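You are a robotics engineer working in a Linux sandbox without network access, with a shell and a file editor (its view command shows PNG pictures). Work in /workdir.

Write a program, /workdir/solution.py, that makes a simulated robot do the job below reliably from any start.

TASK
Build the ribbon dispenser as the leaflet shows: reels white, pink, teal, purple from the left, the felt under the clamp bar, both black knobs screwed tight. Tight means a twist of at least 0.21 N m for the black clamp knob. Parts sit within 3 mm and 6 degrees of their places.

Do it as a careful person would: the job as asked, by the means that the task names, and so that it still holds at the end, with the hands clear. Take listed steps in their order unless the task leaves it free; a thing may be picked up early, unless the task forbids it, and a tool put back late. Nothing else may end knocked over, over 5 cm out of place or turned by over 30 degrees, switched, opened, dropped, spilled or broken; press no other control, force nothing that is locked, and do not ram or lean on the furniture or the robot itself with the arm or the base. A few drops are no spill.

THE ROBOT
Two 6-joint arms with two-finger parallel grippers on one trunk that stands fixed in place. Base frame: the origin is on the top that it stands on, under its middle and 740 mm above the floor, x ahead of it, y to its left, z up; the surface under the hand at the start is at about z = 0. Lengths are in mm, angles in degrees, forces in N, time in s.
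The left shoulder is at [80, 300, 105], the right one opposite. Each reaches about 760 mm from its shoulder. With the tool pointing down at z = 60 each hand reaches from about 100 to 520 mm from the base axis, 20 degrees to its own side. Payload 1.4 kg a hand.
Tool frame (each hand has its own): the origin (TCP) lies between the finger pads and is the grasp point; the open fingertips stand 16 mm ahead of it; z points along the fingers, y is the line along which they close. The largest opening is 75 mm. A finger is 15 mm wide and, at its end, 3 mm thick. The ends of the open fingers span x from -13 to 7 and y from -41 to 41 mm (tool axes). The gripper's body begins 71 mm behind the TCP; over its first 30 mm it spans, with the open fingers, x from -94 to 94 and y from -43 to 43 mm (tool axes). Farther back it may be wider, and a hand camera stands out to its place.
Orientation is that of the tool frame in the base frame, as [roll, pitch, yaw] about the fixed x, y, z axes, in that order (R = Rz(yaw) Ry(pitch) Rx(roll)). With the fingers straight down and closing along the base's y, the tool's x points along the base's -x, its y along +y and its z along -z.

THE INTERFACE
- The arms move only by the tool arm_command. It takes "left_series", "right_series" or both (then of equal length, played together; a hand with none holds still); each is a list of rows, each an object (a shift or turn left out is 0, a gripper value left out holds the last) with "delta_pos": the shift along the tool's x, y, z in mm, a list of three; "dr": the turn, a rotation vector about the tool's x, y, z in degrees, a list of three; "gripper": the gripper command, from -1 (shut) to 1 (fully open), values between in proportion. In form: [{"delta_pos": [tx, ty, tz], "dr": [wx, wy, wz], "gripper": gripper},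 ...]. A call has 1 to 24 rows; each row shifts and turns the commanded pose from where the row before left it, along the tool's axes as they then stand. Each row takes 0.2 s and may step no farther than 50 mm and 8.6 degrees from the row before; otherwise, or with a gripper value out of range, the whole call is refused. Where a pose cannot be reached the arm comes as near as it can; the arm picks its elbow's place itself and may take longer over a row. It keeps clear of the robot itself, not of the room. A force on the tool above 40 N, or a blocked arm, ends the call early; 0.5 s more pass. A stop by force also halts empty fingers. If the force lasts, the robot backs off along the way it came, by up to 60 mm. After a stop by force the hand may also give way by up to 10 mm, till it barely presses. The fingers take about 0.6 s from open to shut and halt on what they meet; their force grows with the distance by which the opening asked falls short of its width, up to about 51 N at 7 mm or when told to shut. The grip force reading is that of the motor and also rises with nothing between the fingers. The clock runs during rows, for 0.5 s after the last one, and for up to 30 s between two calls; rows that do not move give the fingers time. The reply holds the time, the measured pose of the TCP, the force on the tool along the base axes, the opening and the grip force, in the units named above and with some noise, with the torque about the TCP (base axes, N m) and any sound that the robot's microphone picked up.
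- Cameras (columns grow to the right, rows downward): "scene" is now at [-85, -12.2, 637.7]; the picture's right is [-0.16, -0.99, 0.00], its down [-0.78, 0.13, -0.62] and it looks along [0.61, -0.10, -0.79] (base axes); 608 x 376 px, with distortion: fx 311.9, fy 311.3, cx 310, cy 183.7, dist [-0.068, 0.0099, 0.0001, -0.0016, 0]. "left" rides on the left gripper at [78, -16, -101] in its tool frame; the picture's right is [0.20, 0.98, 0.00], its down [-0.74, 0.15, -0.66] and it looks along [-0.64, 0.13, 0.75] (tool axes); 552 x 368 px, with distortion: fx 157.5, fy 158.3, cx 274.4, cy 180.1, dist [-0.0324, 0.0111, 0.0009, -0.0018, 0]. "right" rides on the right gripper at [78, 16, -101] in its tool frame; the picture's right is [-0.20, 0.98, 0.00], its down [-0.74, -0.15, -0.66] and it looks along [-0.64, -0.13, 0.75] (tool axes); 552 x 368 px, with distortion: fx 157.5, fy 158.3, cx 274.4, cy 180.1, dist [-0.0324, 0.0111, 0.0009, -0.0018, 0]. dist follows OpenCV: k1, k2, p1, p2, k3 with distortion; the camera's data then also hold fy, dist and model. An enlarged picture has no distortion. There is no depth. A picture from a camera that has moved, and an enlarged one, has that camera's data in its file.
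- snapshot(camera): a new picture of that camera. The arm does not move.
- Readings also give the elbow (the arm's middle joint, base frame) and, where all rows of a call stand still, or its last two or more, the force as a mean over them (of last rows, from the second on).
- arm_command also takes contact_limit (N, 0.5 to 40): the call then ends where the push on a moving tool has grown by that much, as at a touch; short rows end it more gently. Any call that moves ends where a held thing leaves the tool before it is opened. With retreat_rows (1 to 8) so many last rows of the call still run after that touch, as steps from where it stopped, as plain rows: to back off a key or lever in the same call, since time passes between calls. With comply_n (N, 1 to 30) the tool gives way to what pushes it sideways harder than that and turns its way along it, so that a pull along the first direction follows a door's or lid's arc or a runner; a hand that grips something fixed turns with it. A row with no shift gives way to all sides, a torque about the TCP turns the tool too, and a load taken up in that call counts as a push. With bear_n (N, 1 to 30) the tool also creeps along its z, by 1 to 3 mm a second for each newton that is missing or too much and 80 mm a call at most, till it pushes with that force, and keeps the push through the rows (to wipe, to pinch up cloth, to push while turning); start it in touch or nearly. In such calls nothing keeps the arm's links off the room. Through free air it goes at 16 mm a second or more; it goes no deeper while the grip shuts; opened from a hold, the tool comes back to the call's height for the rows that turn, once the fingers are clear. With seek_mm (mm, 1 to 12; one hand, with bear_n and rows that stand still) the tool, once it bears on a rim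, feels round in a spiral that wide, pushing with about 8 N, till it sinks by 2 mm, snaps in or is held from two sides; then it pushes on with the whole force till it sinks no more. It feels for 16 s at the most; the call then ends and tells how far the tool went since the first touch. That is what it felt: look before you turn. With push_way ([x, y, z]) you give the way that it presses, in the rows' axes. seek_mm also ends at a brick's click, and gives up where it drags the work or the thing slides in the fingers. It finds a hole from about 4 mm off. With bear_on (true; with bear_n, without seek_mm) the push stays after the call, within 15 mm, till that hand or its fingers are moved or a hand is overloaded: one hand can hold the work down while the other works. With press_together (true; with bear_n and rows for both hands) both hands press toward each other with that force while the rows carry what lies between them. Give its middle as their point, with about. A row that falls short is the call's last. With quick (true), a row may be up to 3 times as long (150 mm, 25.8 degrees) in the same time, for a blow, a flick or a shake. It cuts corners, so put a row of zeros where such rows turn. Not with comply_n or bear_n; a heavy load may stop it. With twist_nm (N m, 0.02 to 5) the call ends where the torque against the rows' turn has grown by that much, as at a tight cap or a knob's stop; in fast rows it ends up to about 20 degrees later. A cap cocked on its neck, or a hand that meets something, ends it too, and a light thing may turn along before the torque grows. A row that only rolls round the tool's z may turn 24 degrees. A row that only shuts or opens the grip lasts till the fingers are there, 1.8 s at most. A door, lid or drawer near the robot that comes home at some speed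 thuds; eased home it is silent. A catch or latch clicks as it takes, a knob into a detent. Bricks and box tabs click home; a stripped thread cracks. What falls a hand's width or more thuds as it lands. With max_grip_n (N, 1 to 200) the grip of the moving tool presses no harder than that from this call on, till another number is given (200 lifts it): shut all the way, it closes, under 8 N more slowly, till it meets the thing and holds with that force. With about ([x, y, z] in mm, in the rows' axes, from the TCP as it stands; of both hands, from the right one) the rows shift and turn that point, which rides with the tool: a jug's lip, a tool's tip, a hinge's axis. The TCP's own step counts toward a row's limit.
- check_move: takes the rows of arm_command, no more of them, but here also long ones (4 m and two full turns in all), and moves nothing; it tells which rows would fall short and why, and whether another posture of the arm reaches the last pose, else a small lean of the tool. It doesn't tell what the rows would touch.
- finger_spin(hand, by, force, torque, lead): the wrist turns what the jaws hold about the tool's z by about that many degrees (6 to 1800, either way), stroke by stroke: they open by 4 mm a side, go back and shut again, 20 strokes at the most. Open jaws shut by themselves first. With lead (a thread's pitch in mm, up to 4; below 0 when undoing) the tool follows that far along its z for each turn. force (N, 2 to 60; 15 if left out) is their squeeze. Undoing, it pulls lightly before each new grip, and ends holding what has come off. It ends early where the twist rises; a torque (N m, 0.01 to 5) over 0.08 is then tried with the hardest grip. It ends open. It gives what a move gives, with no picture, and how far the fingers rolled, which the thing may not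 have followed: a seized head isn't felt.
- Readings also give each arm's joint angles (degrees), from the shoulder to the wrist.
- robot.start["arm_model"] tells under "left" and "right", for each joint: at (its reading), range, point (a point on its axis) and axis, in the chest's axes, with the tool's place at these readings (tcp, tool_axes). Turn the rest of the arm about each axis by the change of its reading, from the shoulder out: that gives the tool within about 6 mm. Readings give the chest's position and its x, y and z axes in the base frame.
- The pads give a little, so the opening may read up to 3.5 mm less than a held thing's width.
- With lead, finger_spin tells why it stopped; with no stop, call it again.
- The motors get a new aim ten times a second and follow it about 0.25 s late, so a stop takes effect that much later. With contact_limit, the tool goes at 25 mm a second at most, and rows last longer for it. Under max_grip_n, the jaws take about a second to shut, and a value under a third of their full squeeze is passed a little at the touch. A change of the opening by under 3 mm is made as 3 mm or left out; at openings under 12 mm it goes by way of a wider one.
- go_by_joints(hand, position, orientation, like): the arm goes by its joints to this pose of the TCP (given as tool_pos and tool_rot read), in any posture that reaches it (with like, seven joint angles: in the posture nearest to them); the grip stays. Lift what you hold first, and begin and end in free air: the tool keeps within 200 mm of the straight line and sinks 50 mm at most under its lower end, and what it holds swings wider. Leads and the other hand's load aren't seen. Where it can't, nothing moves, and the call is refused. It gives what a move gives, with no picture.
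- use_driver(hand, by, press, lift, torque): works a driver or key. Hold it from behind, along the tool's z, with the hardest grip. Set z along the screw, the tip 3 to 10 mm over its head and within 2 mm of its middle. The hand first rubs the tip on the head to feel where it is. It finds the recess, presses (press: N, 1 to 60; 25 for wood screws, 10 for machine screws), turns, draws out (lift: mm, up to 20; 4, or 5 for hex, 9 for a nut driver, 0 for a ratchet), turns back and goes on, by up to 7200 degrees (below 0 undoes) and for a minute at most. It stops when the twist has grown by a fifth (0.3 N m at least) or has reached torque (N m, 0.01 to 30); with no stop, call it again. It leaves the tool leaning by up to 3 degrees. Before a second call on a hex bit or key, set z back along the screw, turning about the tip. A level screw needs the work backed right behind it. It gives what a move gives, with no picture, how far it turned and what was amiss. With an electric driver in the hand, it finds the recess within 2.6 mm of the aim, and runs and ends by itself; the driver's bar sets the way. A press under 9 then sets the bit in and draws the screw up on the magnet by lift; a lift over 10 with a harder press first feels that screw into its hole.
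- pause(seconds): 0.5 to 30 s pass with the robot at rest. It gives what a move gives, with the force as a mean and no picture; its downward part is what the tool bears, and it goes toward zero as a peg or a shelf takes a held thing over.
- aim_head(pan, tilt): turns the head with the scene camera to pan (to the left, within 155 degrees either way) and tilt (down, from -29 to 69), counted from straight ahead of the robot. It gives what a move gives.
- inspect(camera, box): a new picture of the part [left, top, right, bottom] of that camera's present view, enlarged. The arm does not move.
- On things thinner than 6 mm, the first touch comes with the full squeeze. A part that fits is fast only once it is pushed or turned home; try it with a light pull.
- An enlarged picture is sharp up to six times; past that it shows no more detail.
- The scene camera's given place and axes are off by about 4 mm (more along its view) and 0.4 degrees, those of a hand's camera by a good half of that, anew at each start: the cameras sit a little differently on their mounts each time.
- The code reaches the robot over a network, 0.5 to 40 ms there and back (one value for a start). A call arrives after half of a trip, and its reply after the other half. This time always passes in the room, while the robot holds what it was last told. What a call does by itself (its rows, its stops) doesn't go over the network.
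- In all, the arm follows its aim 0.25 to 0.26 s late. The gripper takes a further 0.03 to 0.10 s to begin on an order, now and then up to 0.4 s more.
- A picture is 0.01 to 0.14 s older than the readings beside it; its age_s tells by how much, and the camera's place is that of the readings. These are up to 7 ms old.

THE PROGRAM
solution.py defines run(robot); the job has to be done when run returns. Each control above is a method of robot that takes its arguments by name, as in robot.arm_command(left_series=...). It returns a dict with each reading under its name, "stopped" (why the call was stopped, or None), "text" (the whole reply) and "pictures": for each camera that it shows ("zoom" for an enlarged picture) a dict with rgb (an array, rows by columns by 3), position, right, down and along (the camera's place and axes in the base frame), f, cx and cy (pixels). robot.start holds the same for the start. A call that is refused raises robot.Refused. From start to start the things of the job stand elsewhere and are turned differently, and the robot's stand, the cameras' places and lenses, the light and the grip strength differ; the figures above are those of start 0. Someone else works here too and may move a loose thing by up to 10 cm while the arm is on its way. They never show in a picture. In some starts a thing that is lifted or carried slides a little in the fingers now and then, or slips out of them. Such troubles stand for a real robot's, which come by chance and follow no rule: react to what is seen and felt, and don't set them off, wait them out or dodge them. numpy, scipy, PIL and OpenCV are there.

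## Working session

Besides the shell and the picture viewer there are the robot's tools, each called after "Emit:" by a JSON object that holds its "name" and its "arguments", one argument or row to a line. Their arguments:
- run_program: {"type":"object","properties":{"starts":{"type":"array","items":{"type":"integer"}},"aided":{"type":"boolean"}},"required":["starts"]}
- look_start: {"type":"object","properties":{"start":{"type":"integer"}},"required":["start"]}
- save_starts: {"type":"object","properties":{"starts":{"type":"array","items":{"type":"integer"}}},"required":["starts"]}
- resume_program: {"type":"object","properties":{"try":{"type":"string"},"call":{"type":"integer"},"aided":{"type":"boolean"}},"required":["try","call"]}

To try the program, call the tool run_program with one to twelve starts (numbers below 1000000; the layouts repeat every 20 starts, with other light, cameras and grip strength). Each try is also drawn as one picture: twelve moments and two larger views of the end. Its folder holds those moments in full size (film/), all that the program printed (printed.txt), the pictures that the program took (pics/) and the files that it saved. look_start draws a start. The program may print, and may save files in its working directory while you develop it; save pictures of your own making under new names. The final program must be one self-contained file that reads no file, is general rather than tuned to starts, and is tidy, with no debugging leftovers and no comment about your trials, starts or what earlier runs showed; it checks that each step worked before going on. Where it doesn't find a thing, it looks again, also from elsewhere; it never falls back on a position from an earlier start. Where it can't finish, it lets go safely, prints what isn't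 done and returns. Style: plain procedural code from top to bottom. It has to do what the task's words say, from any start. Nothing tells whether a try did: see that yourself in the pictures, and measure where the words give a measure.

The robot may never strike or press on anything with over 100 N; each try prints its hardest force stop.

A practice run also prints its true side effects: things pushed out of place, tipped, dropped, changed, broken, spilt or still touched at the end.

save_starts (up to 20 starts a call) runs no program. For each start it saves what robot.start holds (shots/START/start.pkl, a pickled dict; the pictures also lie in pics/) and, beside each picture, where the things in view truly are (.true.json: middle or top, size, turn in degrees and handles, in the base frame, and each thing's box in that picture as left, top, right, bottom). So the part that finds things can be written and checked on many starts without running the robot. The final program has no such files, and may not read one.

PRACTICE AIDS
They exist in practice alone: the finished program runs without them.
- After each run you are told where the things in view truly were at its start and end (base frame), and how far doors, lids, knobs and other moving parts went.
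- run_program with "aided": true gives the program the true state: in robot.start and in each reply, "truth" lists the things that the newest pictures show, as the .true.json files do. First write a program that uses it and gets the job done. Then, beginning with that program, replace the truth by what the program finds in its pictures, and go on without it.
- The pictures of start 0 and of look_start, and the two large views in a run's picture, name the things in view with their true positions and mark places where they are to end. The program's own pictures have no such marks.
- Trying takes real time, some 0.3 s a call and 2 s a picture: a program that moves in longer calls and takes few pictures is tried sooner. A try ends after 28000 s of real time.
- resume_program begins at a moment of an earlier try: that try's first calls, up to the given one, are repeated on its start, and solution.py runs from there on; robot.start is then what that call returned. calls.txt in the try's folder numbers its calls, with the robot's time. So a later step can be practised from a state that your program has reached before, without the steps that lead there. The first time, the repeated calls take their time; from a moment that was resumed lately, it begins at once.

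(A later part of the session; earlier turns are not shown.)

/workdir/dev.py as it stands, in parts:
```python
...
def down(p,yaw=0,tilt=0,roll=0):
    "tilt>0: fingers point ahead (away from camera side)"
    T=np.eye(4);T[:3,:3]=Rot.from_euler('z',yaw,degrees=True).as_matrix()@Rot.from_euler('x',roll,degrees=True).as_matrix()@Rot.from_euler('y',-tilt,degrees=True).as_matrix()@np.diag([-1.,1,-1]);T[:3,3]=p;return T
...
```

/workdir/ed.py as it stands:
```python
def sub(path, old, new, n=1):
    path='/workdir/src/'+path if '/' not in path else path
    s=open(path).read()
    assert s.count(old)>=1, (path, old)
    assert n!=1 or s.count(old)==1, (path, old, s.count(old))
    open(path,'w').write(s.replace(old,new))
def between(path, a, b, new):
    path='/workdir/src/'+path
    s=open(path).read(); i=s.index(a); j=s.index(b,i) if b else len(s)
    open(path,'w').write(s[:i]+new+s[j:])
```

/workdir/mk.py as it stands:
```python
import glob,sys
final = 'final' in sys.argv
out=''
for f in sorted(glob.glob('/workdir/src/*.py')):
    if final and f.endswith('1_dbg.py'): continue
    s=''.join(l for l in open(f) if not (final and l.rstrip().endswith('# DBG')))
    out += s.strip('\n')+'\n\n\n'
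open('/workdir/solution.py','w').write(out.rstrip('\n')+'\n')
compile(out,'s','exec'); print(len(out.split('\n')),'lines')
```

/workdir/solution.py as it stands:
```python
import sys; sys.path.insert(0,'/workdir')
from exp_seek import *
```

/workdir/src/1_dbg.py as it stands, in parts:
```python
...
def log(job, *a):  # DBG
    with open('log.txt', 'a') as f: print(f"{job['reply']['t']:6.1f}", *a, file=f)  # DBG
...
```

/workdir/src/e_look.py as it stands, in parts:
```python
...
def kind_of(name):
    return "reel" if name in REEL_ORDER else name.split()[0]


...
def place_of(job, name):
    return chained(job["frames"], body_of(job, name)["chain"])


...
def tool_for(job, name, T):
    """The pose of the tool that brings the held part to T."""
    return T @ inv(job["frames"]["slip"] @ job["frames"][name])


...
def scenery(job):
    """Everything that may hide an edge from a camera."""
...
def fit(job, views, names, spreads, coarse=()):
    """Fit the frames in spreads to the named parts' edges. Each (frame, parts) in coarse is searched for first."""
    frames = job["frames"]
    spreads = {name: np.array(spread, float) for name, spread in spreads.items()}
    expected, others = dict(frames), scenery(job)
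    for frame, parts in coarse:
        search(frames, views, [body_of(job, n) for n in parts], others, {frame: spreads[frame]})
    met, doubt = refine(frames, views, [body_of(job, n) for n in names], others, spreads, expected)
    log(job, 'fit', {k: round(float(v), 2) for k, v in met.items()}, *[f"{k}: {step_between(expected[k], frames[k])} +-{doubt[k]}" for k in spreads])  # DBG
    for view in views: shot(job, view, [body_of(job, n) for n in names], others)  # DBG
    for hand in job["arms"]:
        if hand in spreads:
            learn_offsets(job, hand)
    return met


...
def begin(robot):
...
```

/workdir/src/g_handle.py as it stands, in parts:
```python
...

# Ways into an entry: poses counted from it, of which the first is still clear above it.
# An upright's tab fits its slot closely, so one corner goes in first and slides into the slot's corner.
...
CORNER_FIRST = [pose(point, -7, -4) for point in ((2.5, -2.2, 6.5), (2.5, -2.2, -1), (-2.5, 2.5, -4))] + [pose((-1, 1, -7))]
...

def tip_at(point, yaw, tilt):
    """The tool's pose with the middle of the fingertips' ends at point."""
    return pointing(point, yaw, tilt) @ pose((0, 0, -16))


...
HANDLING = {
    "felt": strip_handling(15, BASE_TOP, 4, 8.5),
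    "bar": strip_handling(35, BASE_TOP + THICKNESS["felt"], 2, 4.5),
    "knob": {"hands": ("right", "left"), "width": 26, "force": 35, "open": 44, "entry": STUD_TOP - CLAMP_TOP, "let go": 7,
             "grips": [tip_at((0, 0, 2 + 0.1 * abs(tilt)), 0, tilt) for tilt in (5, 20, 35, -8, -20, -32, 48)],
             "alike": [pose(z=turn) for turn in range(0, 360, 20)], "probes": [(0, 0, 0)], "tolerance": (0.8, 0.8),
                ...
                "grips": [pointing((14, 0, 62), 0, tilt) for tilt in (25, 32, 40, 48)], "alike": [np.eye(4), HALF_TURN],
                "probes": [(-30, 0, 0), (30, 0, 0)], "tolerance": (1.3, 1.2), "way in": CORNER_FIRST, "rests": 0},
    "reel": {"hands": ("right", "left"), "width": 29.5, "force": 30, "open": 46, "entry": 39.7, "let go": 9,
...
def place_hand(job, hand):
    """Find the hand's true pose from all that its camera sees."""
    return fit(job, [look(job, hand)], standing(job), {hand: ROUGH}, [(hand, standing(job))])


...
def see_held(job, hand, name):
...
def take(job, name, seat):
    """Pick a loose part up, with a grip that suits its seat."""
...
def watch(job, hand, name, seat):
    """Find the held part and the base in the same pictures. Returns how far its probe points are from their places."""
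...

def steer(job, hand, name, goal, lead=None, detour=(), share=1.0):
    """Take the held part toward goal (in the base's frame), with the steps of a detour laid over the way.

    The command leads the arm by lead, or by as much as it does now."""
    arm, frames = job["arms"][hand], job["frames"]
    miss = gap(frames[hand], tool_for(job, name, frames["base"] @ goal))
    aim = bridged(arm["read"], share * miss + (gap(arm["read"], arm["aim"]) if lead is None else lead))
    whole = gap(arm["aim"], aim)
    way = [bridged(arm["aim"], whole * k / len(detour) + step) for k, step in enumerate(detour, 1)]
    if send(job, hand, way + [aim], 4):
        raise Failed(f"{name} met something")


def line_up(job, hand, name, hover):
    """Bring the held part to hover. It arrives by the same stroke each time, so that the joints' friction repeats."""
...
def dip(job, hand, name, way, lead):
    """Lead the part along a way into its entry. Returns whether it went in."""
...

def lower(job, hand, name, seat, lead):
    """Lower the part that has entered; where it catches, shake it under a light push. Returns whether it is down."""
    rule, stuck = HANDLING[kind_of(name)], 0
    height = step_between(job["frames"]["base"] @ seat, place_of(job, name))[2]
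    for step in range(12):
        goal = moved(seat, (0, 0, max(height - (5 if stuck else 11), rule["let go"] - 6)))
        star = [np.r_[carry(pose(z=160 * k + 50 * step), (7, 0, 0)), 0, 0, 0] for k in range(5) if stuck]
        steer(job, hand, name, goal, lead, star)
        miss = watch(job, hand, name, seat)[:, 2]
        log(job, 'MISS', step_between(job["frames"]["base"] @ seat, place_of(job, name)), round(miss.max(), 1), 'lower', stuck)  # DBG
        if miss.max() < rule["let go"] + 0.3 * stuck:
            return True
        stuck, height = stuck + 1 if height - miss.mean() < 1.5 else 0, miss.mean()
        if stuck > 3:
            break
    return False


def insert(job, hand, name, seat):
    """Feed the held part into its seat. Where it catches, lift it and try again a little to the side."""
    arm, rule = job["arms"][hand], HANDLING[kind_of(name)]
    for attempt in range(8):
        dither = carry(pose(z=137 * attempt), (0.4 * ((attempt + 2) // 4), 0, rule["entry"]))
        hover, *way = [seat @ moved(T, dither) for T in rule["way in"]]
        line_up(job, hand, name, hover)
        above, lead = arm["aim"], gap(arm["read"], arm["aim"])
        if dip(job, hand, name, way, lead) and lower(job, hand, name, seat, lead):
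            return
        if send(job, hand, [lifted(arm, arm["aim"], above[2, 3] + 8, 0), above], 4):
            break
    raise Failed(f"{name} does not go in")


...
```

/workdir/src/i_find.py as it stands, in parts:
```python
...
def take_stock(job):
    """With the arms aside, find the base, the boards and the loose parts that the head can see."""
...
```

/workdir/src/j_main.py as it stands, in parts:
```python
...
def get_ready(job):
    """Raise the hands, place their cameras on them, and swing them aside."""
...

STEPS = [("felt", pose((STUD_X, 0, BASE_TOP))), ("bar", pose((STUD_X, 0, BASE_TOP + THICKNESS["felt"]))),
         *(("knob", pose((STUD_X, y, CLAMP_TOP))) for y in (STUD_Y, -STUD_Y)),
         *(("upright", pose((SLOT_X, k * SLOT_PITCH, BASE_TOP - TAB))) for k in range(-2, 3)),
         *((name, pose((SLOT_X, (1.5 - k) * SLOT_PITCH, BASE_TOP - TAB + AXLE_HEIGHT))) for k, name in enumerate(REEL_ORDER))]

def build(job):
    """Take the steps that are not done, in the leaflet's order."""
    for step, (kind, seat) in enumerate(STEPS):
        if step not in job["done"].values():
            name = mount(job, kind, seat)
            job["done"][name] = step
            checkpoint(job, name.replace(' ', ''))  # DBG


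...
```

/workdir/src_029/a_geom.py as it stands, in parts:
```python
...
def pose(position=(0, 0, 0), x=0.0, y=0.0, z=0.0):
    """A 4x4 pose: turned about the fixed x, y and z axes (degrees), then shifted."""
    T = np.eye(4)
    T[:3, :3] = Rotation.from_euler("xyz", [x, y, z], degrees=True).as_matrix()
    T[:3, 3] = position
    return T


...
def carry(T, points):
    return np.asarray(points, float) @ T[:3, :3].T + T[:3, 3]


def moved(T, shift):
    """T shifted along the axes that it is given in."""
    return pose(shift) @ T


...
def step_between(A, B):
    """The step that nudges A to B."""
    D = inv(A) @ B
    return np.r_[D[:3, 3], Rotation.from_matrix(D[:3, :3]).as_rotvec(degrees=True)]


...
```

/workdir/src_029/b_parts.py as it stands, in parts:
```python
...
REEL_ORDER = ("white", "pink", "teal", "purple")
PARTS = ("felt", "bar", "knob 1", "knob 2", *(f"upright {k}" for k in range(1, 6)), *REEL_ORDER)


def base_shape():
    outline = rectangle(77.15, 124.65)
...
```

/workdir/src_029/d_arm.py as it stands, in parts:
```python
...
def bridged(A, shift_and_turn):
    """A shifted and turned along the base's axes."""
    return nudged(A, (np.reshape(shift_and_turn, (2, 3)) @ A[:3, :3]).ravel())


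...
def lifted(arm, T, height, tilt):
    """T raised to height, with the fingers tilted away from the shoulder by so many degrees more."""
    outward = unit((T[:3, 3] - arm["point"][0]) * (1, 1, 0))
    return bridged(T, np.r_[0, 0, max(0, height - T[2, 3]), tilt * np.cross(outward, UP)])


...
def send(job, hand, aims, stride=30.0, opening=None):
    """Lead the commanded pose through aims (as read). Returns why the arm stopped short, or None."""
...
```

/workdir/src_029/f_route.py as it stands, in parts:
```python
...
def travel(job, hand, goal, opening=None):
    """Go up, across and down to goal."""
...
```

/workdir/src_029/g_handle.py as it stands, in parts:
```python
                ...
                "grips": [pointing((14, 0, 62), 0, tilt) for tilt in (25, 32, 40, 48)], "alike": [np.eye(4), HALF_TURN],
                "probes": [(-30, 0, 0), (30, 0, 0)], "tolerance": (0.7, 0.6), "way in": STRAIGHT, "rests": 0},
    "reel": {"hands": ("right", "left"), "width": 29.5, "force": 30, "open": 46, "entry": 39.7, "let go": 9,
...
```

```bash
cd /workdir && cat > /tmp/e4.py <<'EOF'
import sys; sys.path.insert(0,'/workdir')
from ed import *
between('g_handle.py', '# Ways into an entry', 'def tip_at', '''# Ways into an entry: poses counted from it, of which the first is still clear above it. A reel barely fits between
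# its uprights, so one flange goes in first and presses its upright aside.
STRAIGHT = [pose((0, 0, 4.5)), pose((0, 0, -5))]
FLANGE_FIRST = [pose(point, 12) for point in ((0, -1.5, 10.5), (0, -1.5, 3.3), (0, -7.3, 2.8), (0, -7.3, -6))]


''')
sub('g_handle.py', '"tolerance": (1.3, 1.2), "way in": CORNER_FIRST', '"tolerance": (0.7, 0.6), "way in": STRAIGHT')
sub('g_handle.py', '(0.4 * ((attempt + 2) // 4), 0, rule["entry"])', '(0.35 * ((attempt + 1) // 3), 0, rule["entry"])')
s=open('/workdir/src/j_main.py').read(); i=s.index('STEPS = ['); j=s.index('def build')
steps=s[i:j].rstrip('\n')+'\n'
open('/workdir/src/j_main.py','w').write(s[:i]+s[j:])
sub('b_parts.py', '''*REEL_ORDER)


def base_shape''', '''*REEL_ORDER)

# The leaflet's steps: what is put in, and its seat on the base.
'''+steps+'''
# How far a seated part can be from its seat (mm along and degrees about x, y, z).
PLAY = {"felt": (1, 1, 0.5, 0.2, 1, 0.4), "bar": (0.5, 0.5, 0.3, 0.1, 0.3, 0.2), "knob": (0.3, 0.3, 0.3, 0.5, 0.5, 0.1),
        "upright": (0.4, 0.3, 0.1, 1.5, 0.5, 0.4), "reel": (0.7, 1, 0.5, 2, 0.1, 2)}


def base_shape''')
sub('e_look.py', '''    spreads = {name: np.array(spread, float) for name, spread in spreads.items()}
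    expected, others = dict(frames), scenery(job)
''', '''    seats = {name: STEPS[step][1] for name, step in job["done"].items() if name in names and name not in spreads}
    spreads = {name: np.array(spread, float) for name, spread in {**spreads, **{n: PLAY[kind_of(n)] for n in seats}}.items()}
    expected, others = {**frames, **seats}, scenery(job)
''')
sub('e_look.py', '''for k in spreads])  # DBG''', '''for k in spreads if k not in seats])  # DBG''')
sub('j_main.py', '''            job["done"][name] = step
''', '''            job["done"][name], job["frames"][name] = step, seat
''')
EOF
python3 /tmp/e4.py && cat > exp_felt.py <<'EOF'
from exp import *
import lib
def steer2(job, hand, name, goal, lead, detour, stride):
    arm, frames = job["arms"][hand], job["frames"]
    miss = gap(frames[hand], tool_for(job, name, frames["base"] @ goal))
    aim = bridged(arm["read"], miss + lead)
    whole = gap(arm["aim"], aim)
    way = [bridged(arm["aim"], whole * k / len(detour) + step) for k, step in enumerate(detour, 1)]
    send(job, hand, way + [aim], stride)
def lower2(job, hand, name, seat, lead, how):
    rule, stuck = HANDLING[kind_of(name)], 0
    height = step_between(job["frames"]["base"] @ seat, place_of(job, name))[2]; out=''
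    for step in range(10):
        goal = moved(seat, (0, 0, max(height - (5 if stuck else 11 if 'small' not in how else 7), rule["let go"] - 6)))
        if 'int' in how:
            miss=gap(job['frames'][hand], tool_for(job,name,job['frames']['base']@moved(seat,(0,0,height))))
            lead=lead+miss*(0.7,0.7,0,0.7,0.3,0.7)
        star=[]; stride=4
        if stuck and 'star' in how: star = [np.r_[carry(pose(z=160 * k + 50 * step), (7, 0, 0)), 0, 0, 0] for k in range(5)]
        if stuck and 'slow' in how: star=[np.r_[carry(pose(z=90+170*k+35*(stuck//2)*(-1)**stuck), (4, 0, 0)), 0, 0, 0.8*(-1)**(k+stuck)] for k in range(2)]; stride=0.8
        if stuck and 'hop' in how: star=[np.r_[0,0,9,0,0,0]]
        steer2(job, hand, name, goal, lead, star, stride)
        miss = watch(job, hand, name, seat)[:, 2]
        v=step_between(job["frames"]["base"] @ seat, place_of(job, name))
        out+=f" {miss[0]:.0f}/{miss[1]:.0f}({v[0]+v[5]*1.8:.1f},{v[1]:.1f})"+('*' if stuck else '')
        if miss.max() < rule["let go"] + 0.3 * stuck:
            return out+' OK'
        stuck, height = stuck + 1 if height - miss.mean() < 1.5 or (stuck and miss.max()>11) else 0, miss.mean()
        if stuck > 4: break
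    return out+' STUCK'
def run(robot):
    job=begin(robot); get_ready(job); take_stock(job); frames=job['frames']
    name='felt'; seat=STEPS[0][1]; rule=HANDLING[name]
    take(job,name,seat); hand=job['holder'][name]; arm=job['arms'][hand]
    travel(job, hand, tool_for(job, name, moved(frames["base"] @ seat, (0, 0, 42))))
    see_held(job, hand, name); place_hand(job, hand)
    for how in HOWS*2:
        hover,*way=[seat@moved(T,(0,0,rule['entry'])) for T in rule['way in']]
        for _ in range(3):
            line_up(job,hand,name,hover); above, lead = arm["aim"], gap(arm["read"], arm["aim"])
            ok=dip(job,hand,name,way,lead)
            if ok: log(job,'TRIAL',how,lower2(job,hand,name,seat,lead,how))
            send(job, hand, [lifted(arm, arm["aim"], above[2, 3] + 8, 0), above], 4)
            if ok: break
HOWS=['int star','int slow','int hop','slow']
EOF
printf "import sys; sys.path.insert(0,'/workdir')\nfrom exp_felt import *\n" > solution.py
```

```text
(no output)
```

Emit:
{"name": "run_program", "arguments": {
  "starts": [64,65,49],
  "aided": true
}}

```text
start 64: the program ran to its end; ended at 294 s after 346 calls; force stops 0; side effects: trim felt is still touched; picture: runs/032_start64/film.png
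truly, at the start (base frame, mm): wooden upright middle [360.0, 282.0, 47.0], turned -95.0 degrees; wooden upright middle [356.0, 236.0, 47.0], turned -95.0 degrees; wooden upright middle [352.0, 190.0, 47.0], turned -95.0 degrees; wooden upright middle [348.0, 145.0, 47.0], turned -95.0 degrees; wooden upright middle [345.0, 99.0, 47.0], turned -95.0 degrees; white lace reel middle [323.0, -368.0, 34.0], turned 3.0 degrees; pink ribbon reel middle [228.0, -463.0, 34.0], turned 3.0 degrees; teal ribbon reel middle [328.0, -458.0, 34.0], turned 3.0 degrees; purple ribbon reel middle [223.0, -374.0, 34.0], turned 3.0 degrees; green felt strip middle [208.0, 202.0, 19.0], turned -95.0 degrees; silver clamp bar middle [262.0, 198.0, 20.0], turned -95.0 degrees; black clamp knob middle [262.0, -281.0, 15.0], turned -135.0 degrees; black clamp knob middle [348.0, -299.0, 15.0], turned -52.0 degrees; board of uprights middle [297.0, 195.0, 8.0], turned -95.0 degrees; small pink lace top middle [552.0, 227.0, 31.0], its own corners (two of the hem, then the upper outer ends) [[568.0, 300.0, 10.0], [616.0, 135.0, 2.0], [547.0, 202.0, 1.0], [533.0, 223.0, 1.0]], the middle of its top edge [612.0, 197.0, 2.0], 15% lying open; purple sock middle [546.0, 357.0, 19.0], its own corners (two of the hem, then the upper outer ends) [[492.0, 327.0, 3.0], [598.0, 376.0, 1.0], [564.0, 392.0, 2.0], [551.0, 393.0, 7.0]], the middle of its top edge [566.0, 370.0, 51.0], 38% lying open
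truly, at the end (base frame, mm): wooden upright middle [360.0, 282.0, 47.0], turned -95.0 degrees; wooden upright middle [356.0, 236.0, 47.0], turned -95.0 degrees; white lace reel middle [323.0, -368.0, 34.0], turned 3.0 degrees; pink ribbon reel middle [228.0, -463.0, 34.0], turned 3.0 degrees; teal ribbon reel middle [328.0, -458.0, 34.0], turned 3.0 degrees; purple ribbon reel middle [223.0, -374.0, 34.0], turned 3.0 degrees; green felt strip middle [207.0, -111.0, 59.0], turned -91.0 degrees; silver clamp bar middle [262.0, 198.0, 20.0], turned -95.0 degrees; black clamp knob middle [262.0, -281.0, 15.0], turned -135.0 degrees; black clamp knob middle [348.0, -299.0, 15.0], turned -52.0 degrees; dispenser base middle [264.0, -110.0, 25.0], turned -90.0 degrees; board of reels middle [274.0, -391.0, 7.0], turned -87.0 degrees; board of uprights middle [297.0, 195.0, 8.0], turned -95.0 degrees; dispenser leaflet middle [535.0, -110.0, 133.0], turned -90.0 degrees; green shorts middle [546.0, -438.0, 37.0], its own corners (two of the hem, then the upper outer ends) [[508.0, -414.0, 1.0], [527.0, -500.0, 2.0], [577.0, -462.0, 2.0], [592.0, -413.0, 1.0]], the middle of its top edge [638.0, -432.0, 6.0], 24% lying open

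start 65: the program ran to its end; ended at 321 s after 386 calls; force stops 0; side effects: trim felt is still touched; picture: runs/032_start65/film.png
truly, at the start (base frame, mm): wooden upright middle [402.0, 329.0, 47.0], turned -92.0 degrees; wooden upright middle [400.0, 283.0, 47.0], turned -92.0 degrees; wooden upright middle [399.0, 237.0, 47.0], turned -92.0 degrees; wooden upright middle [398.0, 191.0, 47.0], turned -92.0 degrees; wooden upright middle [397.0, 145.0, 47.0], turned -92.0 degrees; white lace reel middle [374.0, -329.0, 34.0], turned 0.0 degrees; pink ribbon reel middle [274.0, -418.0, 34.0], turned 0.0 degrees; teal ribbon reel middle [374.0, -419.0, 34.0], turned 0.0 degrees; purple ribbon reel middle [274.0, -328.0, 34.0], turned 0.0 degrees; green felt strip middle [254.0, 241.0, 19.0], turned -92.0 degrees; silver clamp bar middle [309.0, 239.0, 20.0], turned -92.0 degrees; black clamp knob middle [265.0, -276.0, 15.0], turned -62.0 degrees; black clamp knob middle [390.0, -214.0, 11.0], turned -178.0 degrees; board of uprights middle [344.0, 238.0, 8.0], turned -92.0 degrees; board of reels middle [324.0, -348.0, 7.0], turned -90.0 degrees; small pink lace top middle [602.0, 277.0, 31.0], its own corners (two of the hem, then the upper outer ends) [[618.0, 350.0, 10.0], [666.0, 185.0, 2.0], [597.0, 252.0, 1.0], [583.0, 273.0, 1.0]], the middle of its top edge [662.0, 247.0, 2.0], 15% lying open
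truly, at the end (base frame, mm): wooden upright middle [402.0, 329.0, 47.0], turned -92.0 degrees; wooden upright middle [400.0, 283.0, 47.0], turned -92.0 degrees; white lace reel middle [374.0, -329.0, 34.0], turned 0.0 degrees; pink ribbon reel middle [274.0, -418.0, 34.0], turned 0.0 degrees; teal ribbon reel middle [374.0, -419.0, 34.0], turned 0.0 degrees; purple ribbon reel middle [274.0, -328.0, 34.0], turned 0.0 degrees; green felt strip middle [259.0, -60.0, 56.0], turned -91.0 degrees; silver clamp bar middle [309.0, 239.0, 20.0], turned -92.0 degrees; black clamp knob middle [265.0, -276.0, 15.0], turned -62.0 degrees; black clamp knob middle [390.0, -214.0, 11.0], turned -178.0 degrees; dispenser base middle [314.0, -60.0, 25.0], turned -90.0 degrees; board of reels middle [324.0, -348.0, 7.0], turned -90.0 degrees; board of uprights middle [344.0, 238.0, 8.0], turned -92.0 degrees; dispenser leaflet middle [585.0, -60.0, 133.0], turned -90.0 degrees

start 49: the program ran to its end; ended at 344 s after 384 calls; force stops 0; side effects: trim felt is still touched; picture: runs/032_start49/film.png
truly, at the start (base frame, mm): wooden upright middle [400.0, 272.0, 47.0], turned -88.0 degrees; wooden upright middle [401.0, 226.0, 47.0], turned -88.0 degrees; wooden upright middle [402.0, 180.0, 47.0], turned -88.0 degrees; wooden upright middle [403.0, 134.0, 47.0], turned -88.0 degrees; wooden upright middle [405.0, 88.0, 47.0], turned -88.0 degrees; white lace reel middle [379.0, -375.0, 34.0], turned -1.0 degrees; pink ribbon reel middle [278.0, -463.0, 34.0], turned -1.0 degrees; teal ribbon reel middle [378.0, -465.0, 34.0], turned -1.0 degrees; purple ribbon reel middle [279.0, -373.0, 34.0], turned -1.0 degrees; green felt strip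 middle [257.0, 176.0, 19.0], turned -88.0 degrees; silver clamp bar middle [312.0, 178.0, 20.0], turned -88.0 degrees; black clamp knob middle [290.0, -303.0, 15.0], turned -91.0 degrees; black clamp knob middle [431.0, -269.0, 13.0], turned 172.0 degrees; board of uprights middle [347.0, 179.0, 8.0], turned -88.0 degrees; board of reels middle [329.0, -394.0, 7.0], turned -91.0 degrees; small pink lace top middle [602.0, 227.0, 31.0], its own corners (two of the hem, then the upper outer ends) [[618.0, 300.0, 10.0], [666.0, 135.0, 2.0], [597.0, 202.0, 1.0], [583.0, 223.0, 1.0]], the middle of its top edge [662.0, 197.0, 2.0], 15% lying open
truly, at the end (base frame, mm): wooden upright middle [400.0, 272.0, 47.0], turned -88.0 degrees; wooden upright middle [401.0, 226.0, 47.0], turned -88.0 degrees; white lace reel middle [379.0, -375.0, 34.0], turned -1.0 degrees; pink ribbon reel middle [278.0, -463.0, 34.0], turned -1.0 degrees; teal ribbon reel middle [378.0, -465.0, 34.0], turned -1.0 degrees; purple ribbon reel middle [279.0, -373.0, 34.0], turned -1.0 degrees; green felt strip middle [260.0, -110.0, 57.0], turned -90.0 degrees; silver clamp bar middle [312.0, 178.0, 20.0], turned -88.0 degrees; black clamp knob middle [290.0, -303.0, 15.0], turned -91.0 degrees; black clamp knob middle [431.0, -269.0, 13.0], turned 172.0 degrees; dispenser base middle [314.0, -110.0, 25.0], turned -90.0 degrees; board of reels middle [329.0, -394.0, 7.0], turned -91.0 degrees; board of uprights middle [347.0, 179.0, 8.0], turned -88.0 degrees; dispenser leaflet middle [577.0, -116.0, 133.0], turned -90.0 degrees
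```

```bash
cd /workdir; grep -h TRIAL runs/032*/log.txt | cut -c1-220
```

```text
  94.4 TRIAL int star  14/14(0.0,-0.3) 12/9(0.3,-0.9) 11/10(0.3,-0.8) 12/10(0.8,-0.4)* 11/12(0.3,-0.4)* 7/12(0.3,0.5)* 5/12(0.2,0.5)* STUCK
 114.1 TRIAL int slow  12/11(-0.1,-0.1) 7/7(1.0,-0.1) OK
 138.1 TRIAL int hop  12/12(-0.1,0.6) 12/2(-0.0,-0.3) 12/12(0.0,-0.9) 12/12(-0.1,-1.0)* 12/12(-0.1,-0.2)* 12/13(-0.3,0.1)* 12/12(-0.1,-0.6)* STUCK
 179.4 TRIAL slow  12/9(0.0,-0.4) 12/7(0.0,-0.5) 9/2(0.0,-0.7)* 11/1(-0.1,-0.3) 11/1(1.1,-0.7)* 11/1(-0.8,-0.1)* 12/1(-0.3,-0.1)* 12/2(-1.2,0.0)* STUCK
 286.2 TRIAL int slow  11/7(0.3,-0.7) 6/4(0.5,-0.8) OK
 320.9 TRIAL int hop  15/12(-0.0,-1.0) 12/12(-0.1,-0.9) 12/12(-0.1,-0.9) 12/12(-0.1,-1.0)* 12/12(-0.0,-0.3)* 6/11(0.0,0.4)* 3/6(-0.2,0.6) OK
 340.6 TRIAL slow  3/5(-0.1,0.5) OK
  95.6 TRIAL int star  15/13(0.4,-1.1) 12/12(0.1,-1.0) 12/12(0.1,-1.0) 11/12(-0.2,0.2)* 8/12(0.6,0.6)* 12/8(-0.6,0.5)* 4/10(0.8,-0.1)* 6/5(0.3,0.6) OK
 139.8 TRIAL int slow  19/18(0.2,-0.6) 13/12(0.1,-0.7) 12/5(0.1,-0.6) 12/10(0.1,-0.6) 12/10(-0.0,-0.9)* 12/12(-0.1,-1.0)* 12/14(0.1,-1.0)* 6/10(-0.0,0.7)* 2/5(-0.2,0.7) OK
 162.1 TRIAL int hop  13/11(0.0,0.1) 12/9(0.2,-0.7) 10/9(-0.5,-0.3)* 8/10(0.1,-0.5)* 5/7(-0.0,0.2)* OK
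 184.0 TRIAL slow  15/14(0.2,-0.8) 10/5(0.1,-0.7) 10/5(-0.1,-0.9) 5/5(-0.1,-0.7)* OK
 216.4 TRIAL int star  13/11(-0.0,-0.2) 10/7(0.0,-0.6) 4/5(-0.2,0.1) OK
 258.4 TRIAL int slow  14/12(-0.0,-1.0) 12/12(-0.1,-0.9) 6/4(0.8,0.4)* OK
 273.7 TRIAL int hop  13/12(-0.0,0.2) 12/8(-0.3,0.2) 6/7(-0.3,-0.7) OK
 290.7 TRIAL slow  14/12(-0.1,-0.1) 12/7(-0.0,-0.2) 12/7(-0.1,-0.2) 6/4(0.1,-0.1)* OK
  60.0 TRIAL int star  16/14(-0.8,0.2) 12/10(-0.3,0.1) 7/8(-0.1,0.7) OK
  98.7 TRIAL int slow  13/12(-0.3,-0.8) 12/4(-0.6,-0.8) 12/7(-0.8,-0.8) 4/6(-0.3,-0.4)* OK
 118.0 TRIAL int hop  18/16(-0.1,-0.9) 11/9(-0.1,-0.6) 11/6(-0.2,-0.6) 5/9(-0.2,0.5)* OK
 137.7 TRIAL slow  13/12(0.2,-0.9) 12/5(-0.3,-0.8) 10/6(0.2,-0.8) 3/4(0.4,0.4)* OK
 166.9 TRIAL int star  14/13(-0.2,-0.7) 11/2(-0.0,-0.5) 11/8(-0.1,-0.4) 5/5(-0.1,0.3)* OK
 195.6 TRIAL int slow  13/14(-0.3,1.0) 12/4(-0.5,-0.0) 11/6(-0.2,-0.5) 5/2(1.0,0.2)* OK
 260.1 TRIAL int hop  14/14(-0.3,0.8) 8/8(-0.2,-0.5) OK
```

```bash
cd /workdir && cat > /tmp/e5.py <<'EOF'
import sys; sys.path.insert(0,'/workdir')
from ed import *
sub('g_handle.py', 'lead=None, detour=(), share=1.0):', 'lead=None, detour=(), share=1.0, stride=4.0):')
sub('g_handle.py', 'if send(job, hand, way + [aim], 4):', 'if send(job, hand, way + [aim], stride):')
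between('g_handle.py', 'def lower', 'def insert', '''def lower(job, hand, name, seat, lead):
    """Lower the part that has entered; where it catches, sway it slowly under a light push. Returns whether it is down."""
    rule, frames, stuck = HANDLING[kind_of(name)], job["frames"], 0
    height = step_between(frames["base"] @ seat, place_of(job, name))[2]
    for step in range(12):
        goal = moved(seat, (0, 0, max(height - (6 if stuck else 11), rule["let go"] - 6)))
        if step:
            lead = lead + gap(frames[hand], tool_for(job, name, frames["base"] @ goal)) * (0.6, 0.6, 0, 0.6, 0.3, 0.6)
        turn = 90 + 35 * (stuck // 2) * (-1) ** stuck
        sway = [np.r_[carry(pose(z=turn + 170 * k), (4, 0, 0)), 0, 0, 0.8 * (-1) ** (k + stuck)] for k in range(2) if stuck]
        steer(job, hand, name, goal, lead, sway, stride=0.8 if stuck else 4)
        now = watch(job, hand, name, seat)[:, 2].max()
        log(job, 'MISS', step_between(job["frames"]["base"] @ seat, place_of(job, name)), round(now, 1), 'lower', stuck)  # DBG
        if now < rule["let go"] + 0.3 * stuck:
            return True
        stuck, height = stuck + 1 if height - now < 1.5 else 0, now
        if stuck > 4:
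            break
    return False


''')
EOF
python3 /tmp/e5.py; python3 mk.py
```

```text
1586 lines
```

Emit:
{"name": "run_program", "arguments": {
  "starts": [66,67,68,69,63,65]
}}

```text
start 66: the program ran to its end; ended at 928 s after 772 calls; force stops 0; side effects: none; picture: runs/033_start66/film.png
truly, at the start (base frame, mm): wooden upright middle [389.0, 329.0, 47.0], turned -96.0 degrees; wooden upright middle [384.0, 284.0, 47.0], turned -96.0 degrees; wooden upright middle [380.0, 238.0, 47.0], turned -96.0 degrees; wooden upright middle [375.0, 192.0, 47.0], turned -96.0 degrees; wooden upright middle [370.0, 146.0, 47.0], turned -96.0 degrees; white lace reel middle [373.0, -309.0, 34.0], turned 0.0 degrees; pink ribbon reel middle [274.0, -399.0, 34.0], turned 0.0 degrees; teal ribbon reel middle [374.0, -399.0, 34.0], turned 0.0 degrees; purple ribbon reel middle [273.0, -309.0, 34.0], turned 0.0 degrees; green felt strip middle [235.0, 253.0, 19.0], turned -96.0 degrees; silver clamp bar middle [290.0, 247.0, 20.0], turned -96.0 degrees; black clamp knob middle [213.0, -254.0, 11.0], turned 29.0 degrees; black clamp knob middle [363.0, -239.0, 15.0], turned -90.0 degrees; board of uprights middle [325.0, 243.0, 8.0], turned -96.0 degrees; board of reels middle [323.0, -329.0, 7.0], turned -90.0 degrees; small pink lace top middle [602.0, 277.0, 31.0], its own corners (two of the hem, then the upper outer ends) [[618.0, 350.0, 10.0], [666.0, 185.0, 2.0], [597.0, 252.0, 1.0], [583.0, 273.0, 1.0]], the middle of its top edge [662.0, 247.0, 2.0], 15% lying open
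truly, at the end (base frame, mm): wooden upright middle [344.0, 27.0, 51.0], turned -90.0 degrees; wooden upright middle [344.0, -17.0, 51.0], turned -90.0 degrees; wooden upright middle [343.0, -60.0, 51.0], turned -90.0 degrees; wooden upright middle [343.0, -103.0, 51.0], turned -90.0 degrees; wooden upright middle [343.0, -147.0, 51.0], turned -90.0 degrees; white lace reel middle [343.0, 5.0, 71.0], turned 0.0 degrees; pink ribbon reel middle [343.0, -39.0, 71.0], turned 0.0 degrees; teal ribbon reel middle [344.0, -81.0, 72.0], turned -180.0 degrees; purple ribbon reel middle [343.0, -125.0, 72.0], turned 1.0 degrees; green felt strip middle [260.0, -59.0, 26.0], turned -90.0 degrees; silver clamp bar middle [260.0, -60.0, 33.0], turned -91.0 degrees; black clamp knob middle [259.0, -164.0, 43.0], turned -64.0 degrees; black clamp knob middle [260.0, 44.0, 43.0], turned -111.0 degrees; board of reels middle [323.0, -329.0, 7.0], turned -90.0 degrees; board of uprights middle [325.0, 244.0, 8.0], turned -96.0 degrees
The dispenser is built.

start 67: the program ran to its end; ended at 1108 s after 959 calls; force stops 0; side effects: none; picture: runs/033_start67/film.png
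truly, at the start (base frame, mm): wooden upright middle [387.0, 337.0, 47.0], turned -84.0 degrees; wooden upright middle [392.0, 291.0, 47.0], turned -84.0 degrees; wooden upright middle [396.0, 245.0, 47.0], turned -84.0 degrees; wooden upright middle [401.0, 200.0, 47.0], turned -84.0 degrees; wooden upright middle [406.0, 154.0, 47.0], turned -84.0 degrees; white lace reel middle [384.0, -319.0, 34.0], turned -2.0 degrees; pink ribbon reel middle [281.0, -406.0, 34.0], turned -2.0 degrees; teal ribbon reel middle [381.0, -409.0, 34.0], turned -2.0 degrees; purple ribbon reel middle [284.0, -316.0, 34.0], turned -2.0 degrees; green felt strip middle [252.0, 231.0, 19.0], turned -84.0 degrees; silver clamp bar middle [307.0, 236.0, 20.0], turned -84.0 degrees; black clamp knob middle [211.0, -236.0, 7.0], turned 96.0 degrees; black clamp knob middle [420.0, -224.0, 15.0], turned 136.0 degrees; board of uprights middle [342.0, 240.0, 8.0], turned -84.0 degrees; board of reels middle [333.0, -337.0, 7.0], turned -92.0 degrees; small pink lace top middle [602.0, 277.0, 31.0], its own corners (two of the hem, then the upper outer ends) [[618.0, 350.0, 10.0], [666.0, 185.0, 2.0], [597.0, 252.0, 1.0], [583.0, 273.0, 1.0]], the middle of its top edge [662.0, 247.0, 2.0], 15% lying open
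truly, at the end (base frame, mm): wooden upright middle [343.0, 26.0, 51.0], turned -90.0 degrees; wooden upright middle [343.0, -17.0, 51.0], turned -90.0 degrees; wooden upright middle [343.0, -60.0, 51.0], turned -90.0 degrees; wooden upright middle [343.0, -103.0, 51.0], turned -90.0 degrees; wooden upright middle [343.0, -148.0, 51.0], turned -90.0 degrees; white lace reel middle [343.0, 5.0, 71.0], turned 0.0 degrees; pink ribbon reel middle [343.0, -38.0, 71.0], turned 180.0 degrees; teal ribbon reel middle [343.0, -81.0, 71.0], turned 0.0 degrees; purple ribbon reel middle [344.0, -125.0, 72.0], turned -2.0 degrees; green felt strip middle [259.0, -60.0, 26.0], turned -90.0 degrees; silver clamp bar middle [259.0, -60.0, 33.0], turned -90.0 degrees; black clamp knob middle [259.0, -164.0, 43.0], turned 85.0 degrees; black clamp knob middle [260.0, 44.0, 43.0], turned 108.0 degrees; board of reels middle [333.0, -337.0, 7.0], turned -92.0 degrees; board of uprights middle [341.0, 240.0, 8.0], turned -84.0 degrees
Trying again: upright 5 met something
The dispenser is built.

start 68: the program ran to its end; ended at 779 s after 650 calls; force stops 0; side effects: none; picture: runs/033_start68/film.png
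truly, at the start (base frame, mm): wooden upright middle [380.0, 327.0, 47.0], turned -88.0 degrees; wooden upright middle [381.0, 281.0, 47.0], turned -88.0 degrees; wooden upright middle [383.0, 235.0, 47.0], turned -88.0 degrees; wooden upright middle [384.0, 189.0, 47.0], turned -88.0 degrees; wooden upright middle [385.0, 143.0, 47.0], turned -88.0 degrees; white lace reel middle [375.0, -325.0, 34.0], turned 0.0 degrees; pink ribbon reel middle [275.0, -415.0, 34.0], turned 0.0 degrees; teal ribbon reel middle [375.0, -415.0, 34.0], turned 0.0 degrees; purple ribbon reel middle [275.0, -325.0, 34.0], turned 0.0 degrees; green felt strip middle [238.0, 231.0, 19.0], turned -88.0 degrees; silver clamp bar middle [293.0, 232.0, 20.0], turned -88.0 degrees; black clamp knob middle [272.0, -243.0, 15.0], turned -79.0 degrees; black clamp knob middle [410.0, -228.0, 15.0], turned -106.0 degrees; board of uprights middle [328.0, 233.0, 8.0], turned -88.0 degrees; board of reels middle [325.0, -345.0, 7.0], turned -90.0 degrees; small pink lace top middle [602.0, 277.0, 31.0], its own corners (two of the hem, then the upper outer ends) [[618.0, 350.0, 10.0], [666.0, 185.0, 2.0], [597.0, 252.0, 1.0], [583.0, 273.0, 1.0]], the middle of its top edge [662.0, 247.0, 2.0], 15% lying open
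truly, at the end (base frame, mm): wooden upright middle [344.0, 27.0, 51.0], turned -90.0 degrees; wooden upright middle [343.0, -16.0, 51.0], turned -90.0 degrees; wooden upright middle [343.0, -60.0, 51.0], turned -90.0 degrees; wooden upright middle [343.0, -103.0, 51.0], turned -90.0 degrees; wooden upright middle [344.0, -147.0, 51.0], turned -90.0 degrees; white lace reel middle [343.0, 6.0, 72.0], turned 0.0 degrees; pink ribbon reel middle [343.0, -38.0, 71.0], turned 0.0 degrees; teal ribbon reel middle [344.0, -81.0, 71.0], turned -180.0 degrees; purple ribbon reel middle [344.0, -125.0, 71.0], turned 0.0 degrees; green felt strip middle [259.0, -60.0, 26.0], turned -90.0 degrees; silver clamp bar middle [260.0, -60.0, 33.0], turned -90.0 degrees; black clamp knob middle [260.0, 44.0, 43.0], turned -109.0 degrees; black clamp knob middle [259.0, -164.0, 43.0], turned -135.0 degrees; board of reels middle [325.0, -345.0, 7.0], turned -90.0 degrees; board of uprights middle [328.0, 233.0, 8.0], turned -88.0 degrees
The dispenser is built.

start 69: the program ran to its end; ended at 1570 s after 1287 calls; force stops 0; side effects: none; picture: runs/033_start69/film.png
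truly, at the start (base frame, mm): wooden upright middle [400.0, 272.0, 47.0], turned -88.0 degrees; wooden upright middle [401.0, 226.0, 47.0], turned -88.0 degrees; wooden upright middle [402.0, 180.0, 47.0], turned -88.0 degrees; wooden upright middle [403.0, 134.0, 47.0], turned -88.0 degrees; wooden upright middle [405.0, 88.0, 47.0], turned -88.0 degrees; white lace reel middle [379.0, -375.0, 34.0], turned -1.0 degrees; pink ribbon reel middle [278.0, -463.0, 34.0], turned -1.0 degrees; teal ribbon reel middle [378.0, -465.0, 34.0], turned -1.0 degrees; purple ribbon reel middle [279.0, -373.0, 34.0], turned -1.0 degrees; green felt strip middle [257.0, 176.0, 19.0], turned -88.0 degrees; silver clamp bar middle [312.0, 178.0, 20.0], turned -88.0 degrees; black clamp knob middle [290.0, -303.0, 15.0], turned -91.0 degrees; black clamp knob middle [431.0, -269.0, 13.0], turned 172.0 degrees; board of uprights middle [347.0, 179.0, 8.0], turned -88.0 degrees; board of reels middle [329.0, -394.0, 7.0], turned -91.0 degrees; small pink lace top middle [602.0, 227.0, 31.0], its own corners (two of the hem, then the upper outer ends) [[618.0, 300.0, 10.0], [666.0, 135.0, 2.0], [597.0, 202.0, 1.0], [583.0, 223.0, 1.0]], the middle of its top edge [662.0, 197.0, 2.0], 15% lying open
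truly, at the end (base frame, mm): wooden upright middle [344.0, -21.0, 51.0], turned -90.0 degrees; wooden upright middle [344.0, -69.0, 51.0], turned -90.0 degrees; wooden upright middle [344.0, -110.0, 51.0], turned -90.0 degrees; wooden upright middle [343.0, -153.0, 51.0], turned -90.0 degrees; wooden upright middle [344.0, -197.0, 51.0], turned -90.0 degrees; white lace reel middle [344.0, -44.0, 71.0], turned 55.0 degrees; pink ribbon reel middle [278.0, -455.0, 34.0], turned -1.0 degrees; teal ribbon reel middle [378.0, -465.0, 34.0], turned -1.0 degrees; purple ribbon reel middle [279.0, -373.0, 34.0], turned 179.0 degrees; green felt strip middle [259.0, -109.0, 26.0], turned -90.0 degrees; silver clamp bar middle [260.0, -110.0, 33.0], turned -90.0 degrees; black clamp knob middle [260.0, -6.0, 43.0], turned -119.0 degrees; black clamp knob middle [259.0, -214.0, 43.0], turned 64.0 degrees; board of reels middle [329.0, -394.0, 7.0], turned -91.0 degrees; board of uprights middle [347.0, 179.0, 8.0], turned -88.0 degrees; dispenser base middle [314.0, -110.0, 25.0], turned -90.0 degrees
Trying again: pink does not go in
Trying again: pink does not go in
Trying again: pink does not go in
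Trying again: pink does not go in
Trying again: pink does not go in
Trying again: pink does not go in
Trying again: pink does not go in
Stopped: pink could not be put in
Not done: pink, teal, purple

start 63: the program ran to its end; ended at 814 s after 684 calls; force stops 0; side effects: none; picture: runs/033_start63/film.png
truly, at the start (base frame, mm): wooden upright middle [327.0, 237.0, 47.0], turned -86.0 degrees; wooden upright middle [330.0, 191.0, 47.0], turned -86.0 degrees; wooden upright middle [333.0, 145.0, 47.0], turned -86.0 degrees; wooden upright middle [336.0, 99.0, 47.0], turned -86.0 degrees; wooden upright middle [339.0, 53.0, 47.0], turned -86.0 degrees; white lace reel middle [325.0, -425.0, 34.0], turned 0.0 degrees; pink ribbon reel middle [225.0, -515.0, 34.0], turned 0.0 degrees; teal ribbon reel middle [325.0, -515.0, 34.0], turned 0.0 degrees; green felt strip middle [188.0, 136.0, 19.0], turned -86.0 degrees; silver clamp bar middle [243.0, 140.0, 20.0], turned -86.0 degrees; black clamp knob middle [292.0, -336.0, 15.0], turned -99.0 degrees; black clamp knob middle [350.0, -363.0, 15.0], turned -68.0 degrees; purple sock middle [546.0, 307.0, 19.0], its own corners (two of the hem, then the upper outer ends) [[492.0, 277.0, 3.0], [598.0, 326.0, 1.0], [564.0, 342.0, 2.0], [551.0, 343.0, 7.0]], the middle of its top edge [566.0, 320.0, 51.0], 38% lying open; dispenser leaflet middle [526.0, -148.0, 133.0], turned -87.0 degrees; purple sock middle [553.0, 377.0, 16.0], its own corners (two of the hem, then the upper outer ends) [[488.0, 361.0, 3.0], [571.0, 411.0, 9.0], [540.0, 426.0, 2.0], [585.0, 416.0, 19.0]], the middle of its top edge [586.0, 362.0, 15.0], 40% lying open; small pink lace top middle [552.0, 177.0, 31.0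], its own corners (two of the hem, then the upper outer ends) [[568.0, 250.0, 10.0], [616.0, 85.0, 2.0], [547.0, 152.0, 1.0], [533.0, 173.0, 1.0]], the middle of its top edge [612.0, 147.0, 2.0], 15% lying open
truly, at the end (base frame, mm): wooden upright middle [293.0, -73.0, 51.0], turned -90.0 degrees; wooden upright middle [293.0, -117.0, 51.0], turned -90.0 degrees; wooden upright middle [294.0, -160.0, 51.0], turned -90.0 degrees; wooden upright middle [294.0, -203.0, 51.0], turned -90.0 degrees; wooden upright middle [293.0, -247.0, 51.0], turned -90.0 degrees; white lace reel middle [293.0, -95.0, 72.0], turned 0.0 degrees; pink ribbon reel middle [294.0, -138.0, 71.0], turned -180.0 degrees; teal ribbon reel middle [294.0, -182.0, 71.0], turned 0.0 degrees; purple ribbon reel middle [293.0, -225.0, 72.0], turned 2.0 degrees; green felt strip middle [210.0, -161.0, 26.0], turned -90.0 degrees; silver clamp bar middle [210.0, -161.0, 33.0], turned -90.0 degrees; black clamp knob middle [209.0, -56.0, 43.0], turned -127.0 degrees; black clamp knob middle [210.0, -264.0, 43.0], turned -75.0 degrees; board of reels middle [275.0, -445.0, 7.0], turned -90.0 degrees; dispenser base middle [264.0, -160.0, 25.0], turned -90.0 degrees; board of uprights middle [278.0, 142.0, 8.0], turned -86.0 degrees
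The dispenser is built.

start 65: the program ran to its end; ended at 835 s after 700 calls; force stops 0; side effects: none; picture: runs/033_start65/film.png
truly, at the start (base frame, mm): wooden upright middle [402.0, 329.0, 47.0], turned -92.0 degrees; wooden upright middle [400.0, 283.0, 47.0], turned -92.0 degrees; wooden upright middle [399.0, 237.0, 47.0], turned -92.0 degrees; wooden upright middle [398.0, 191.0, 47.0], turned -92.0 degrees; wooden upright middle [397.0, 145.0, 47.0], turned -92.0 degrees; white lace reel middle [374.0, -329.0, 34.0], turned 0.0 degrees; pink ribbon reel middle [274.0, -418.0, 34.0], turned 0.0 degrees; teal ribbon reel middle [374.0, -419.0, 34.0], turned 0.0 degrees; purple ribbon reel middle [274.0, -328.0, 34.0], turned 0.0 degrees; green felt strip middle [254.0, 241.0, 19.0], turned -92.0 degrees; silver clamp bar middle [309.0, 239.0, 20.0], turned -92.0 degrees; black clamp knob middle [265.0, -276.0, 15.0], turned -62.0 degrees; black clamp knob middle [390.0, -214.0, 11.0], turned -178.0 degrees; board of uprights middle [344.0, 238.0, 8.0], turned -92.0 degrees; board of reels middle [324.0, -348.0, 7.0], turned -90.0 degrees; small pink lace top middle [602.0, 277.0, 31.0], its own corners (two of the hem, then the upper outer ends) [[618.0, 350.0, 10.0], [666.0, 185.0, 2.0], [597.0, 252.0, 1.0], [583.0, 273.0, 1.0]], the middle of its top edge [662.0, 247.0, 2.0], 15% lying open
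truly, at the end (base frame, mm): wooden upright middle [343.0, 26.0, 51.0], turned -90.0 degrees; wooden upright middle [343.0, -16.0, 51.0], turned -90.0 degrees; wooden upright middle [343.0, -60.0, 51.0], turned -90.0 degrees; wooden upright middle [343.0, -103.0, 51.0], turned -90.0 degrees; wooden upright middle [343.0, -147.0, 51.0], turned -90.0 degrees; white lace reel middle [343.0, 5.0, 71.0], turned 0.0 degrees; pink ribbon reel middle [343.0, -38.0, 71.0], turned 0.0 degrees; teal ribbon reel middle [343.0, -82.0, 72.0], turned 1.0 degrees; purple ribbon reel middle [344.0, -126.0, 72.0], turned 0.0 degrees; green felt strip middle [259.0, -59.0, 26.0], turned -90.0 degrees; silver clamp bar middle [259.0, -61.0, 33.0], turned -90.0 degrees; black clamp knob middle [259.0, -164.0, 43.0], turned -168.0 degrees; black clamp knob middle [260.0, 44.0, 43.0], turned 63.0 degrees; board of reels middle [324.0, -348.0, 7.0], turned -90.0 degrees; board of uprights middle [344.0, 238.0, 8.0], turned -92.0 degrees
The dispenser is built.
```

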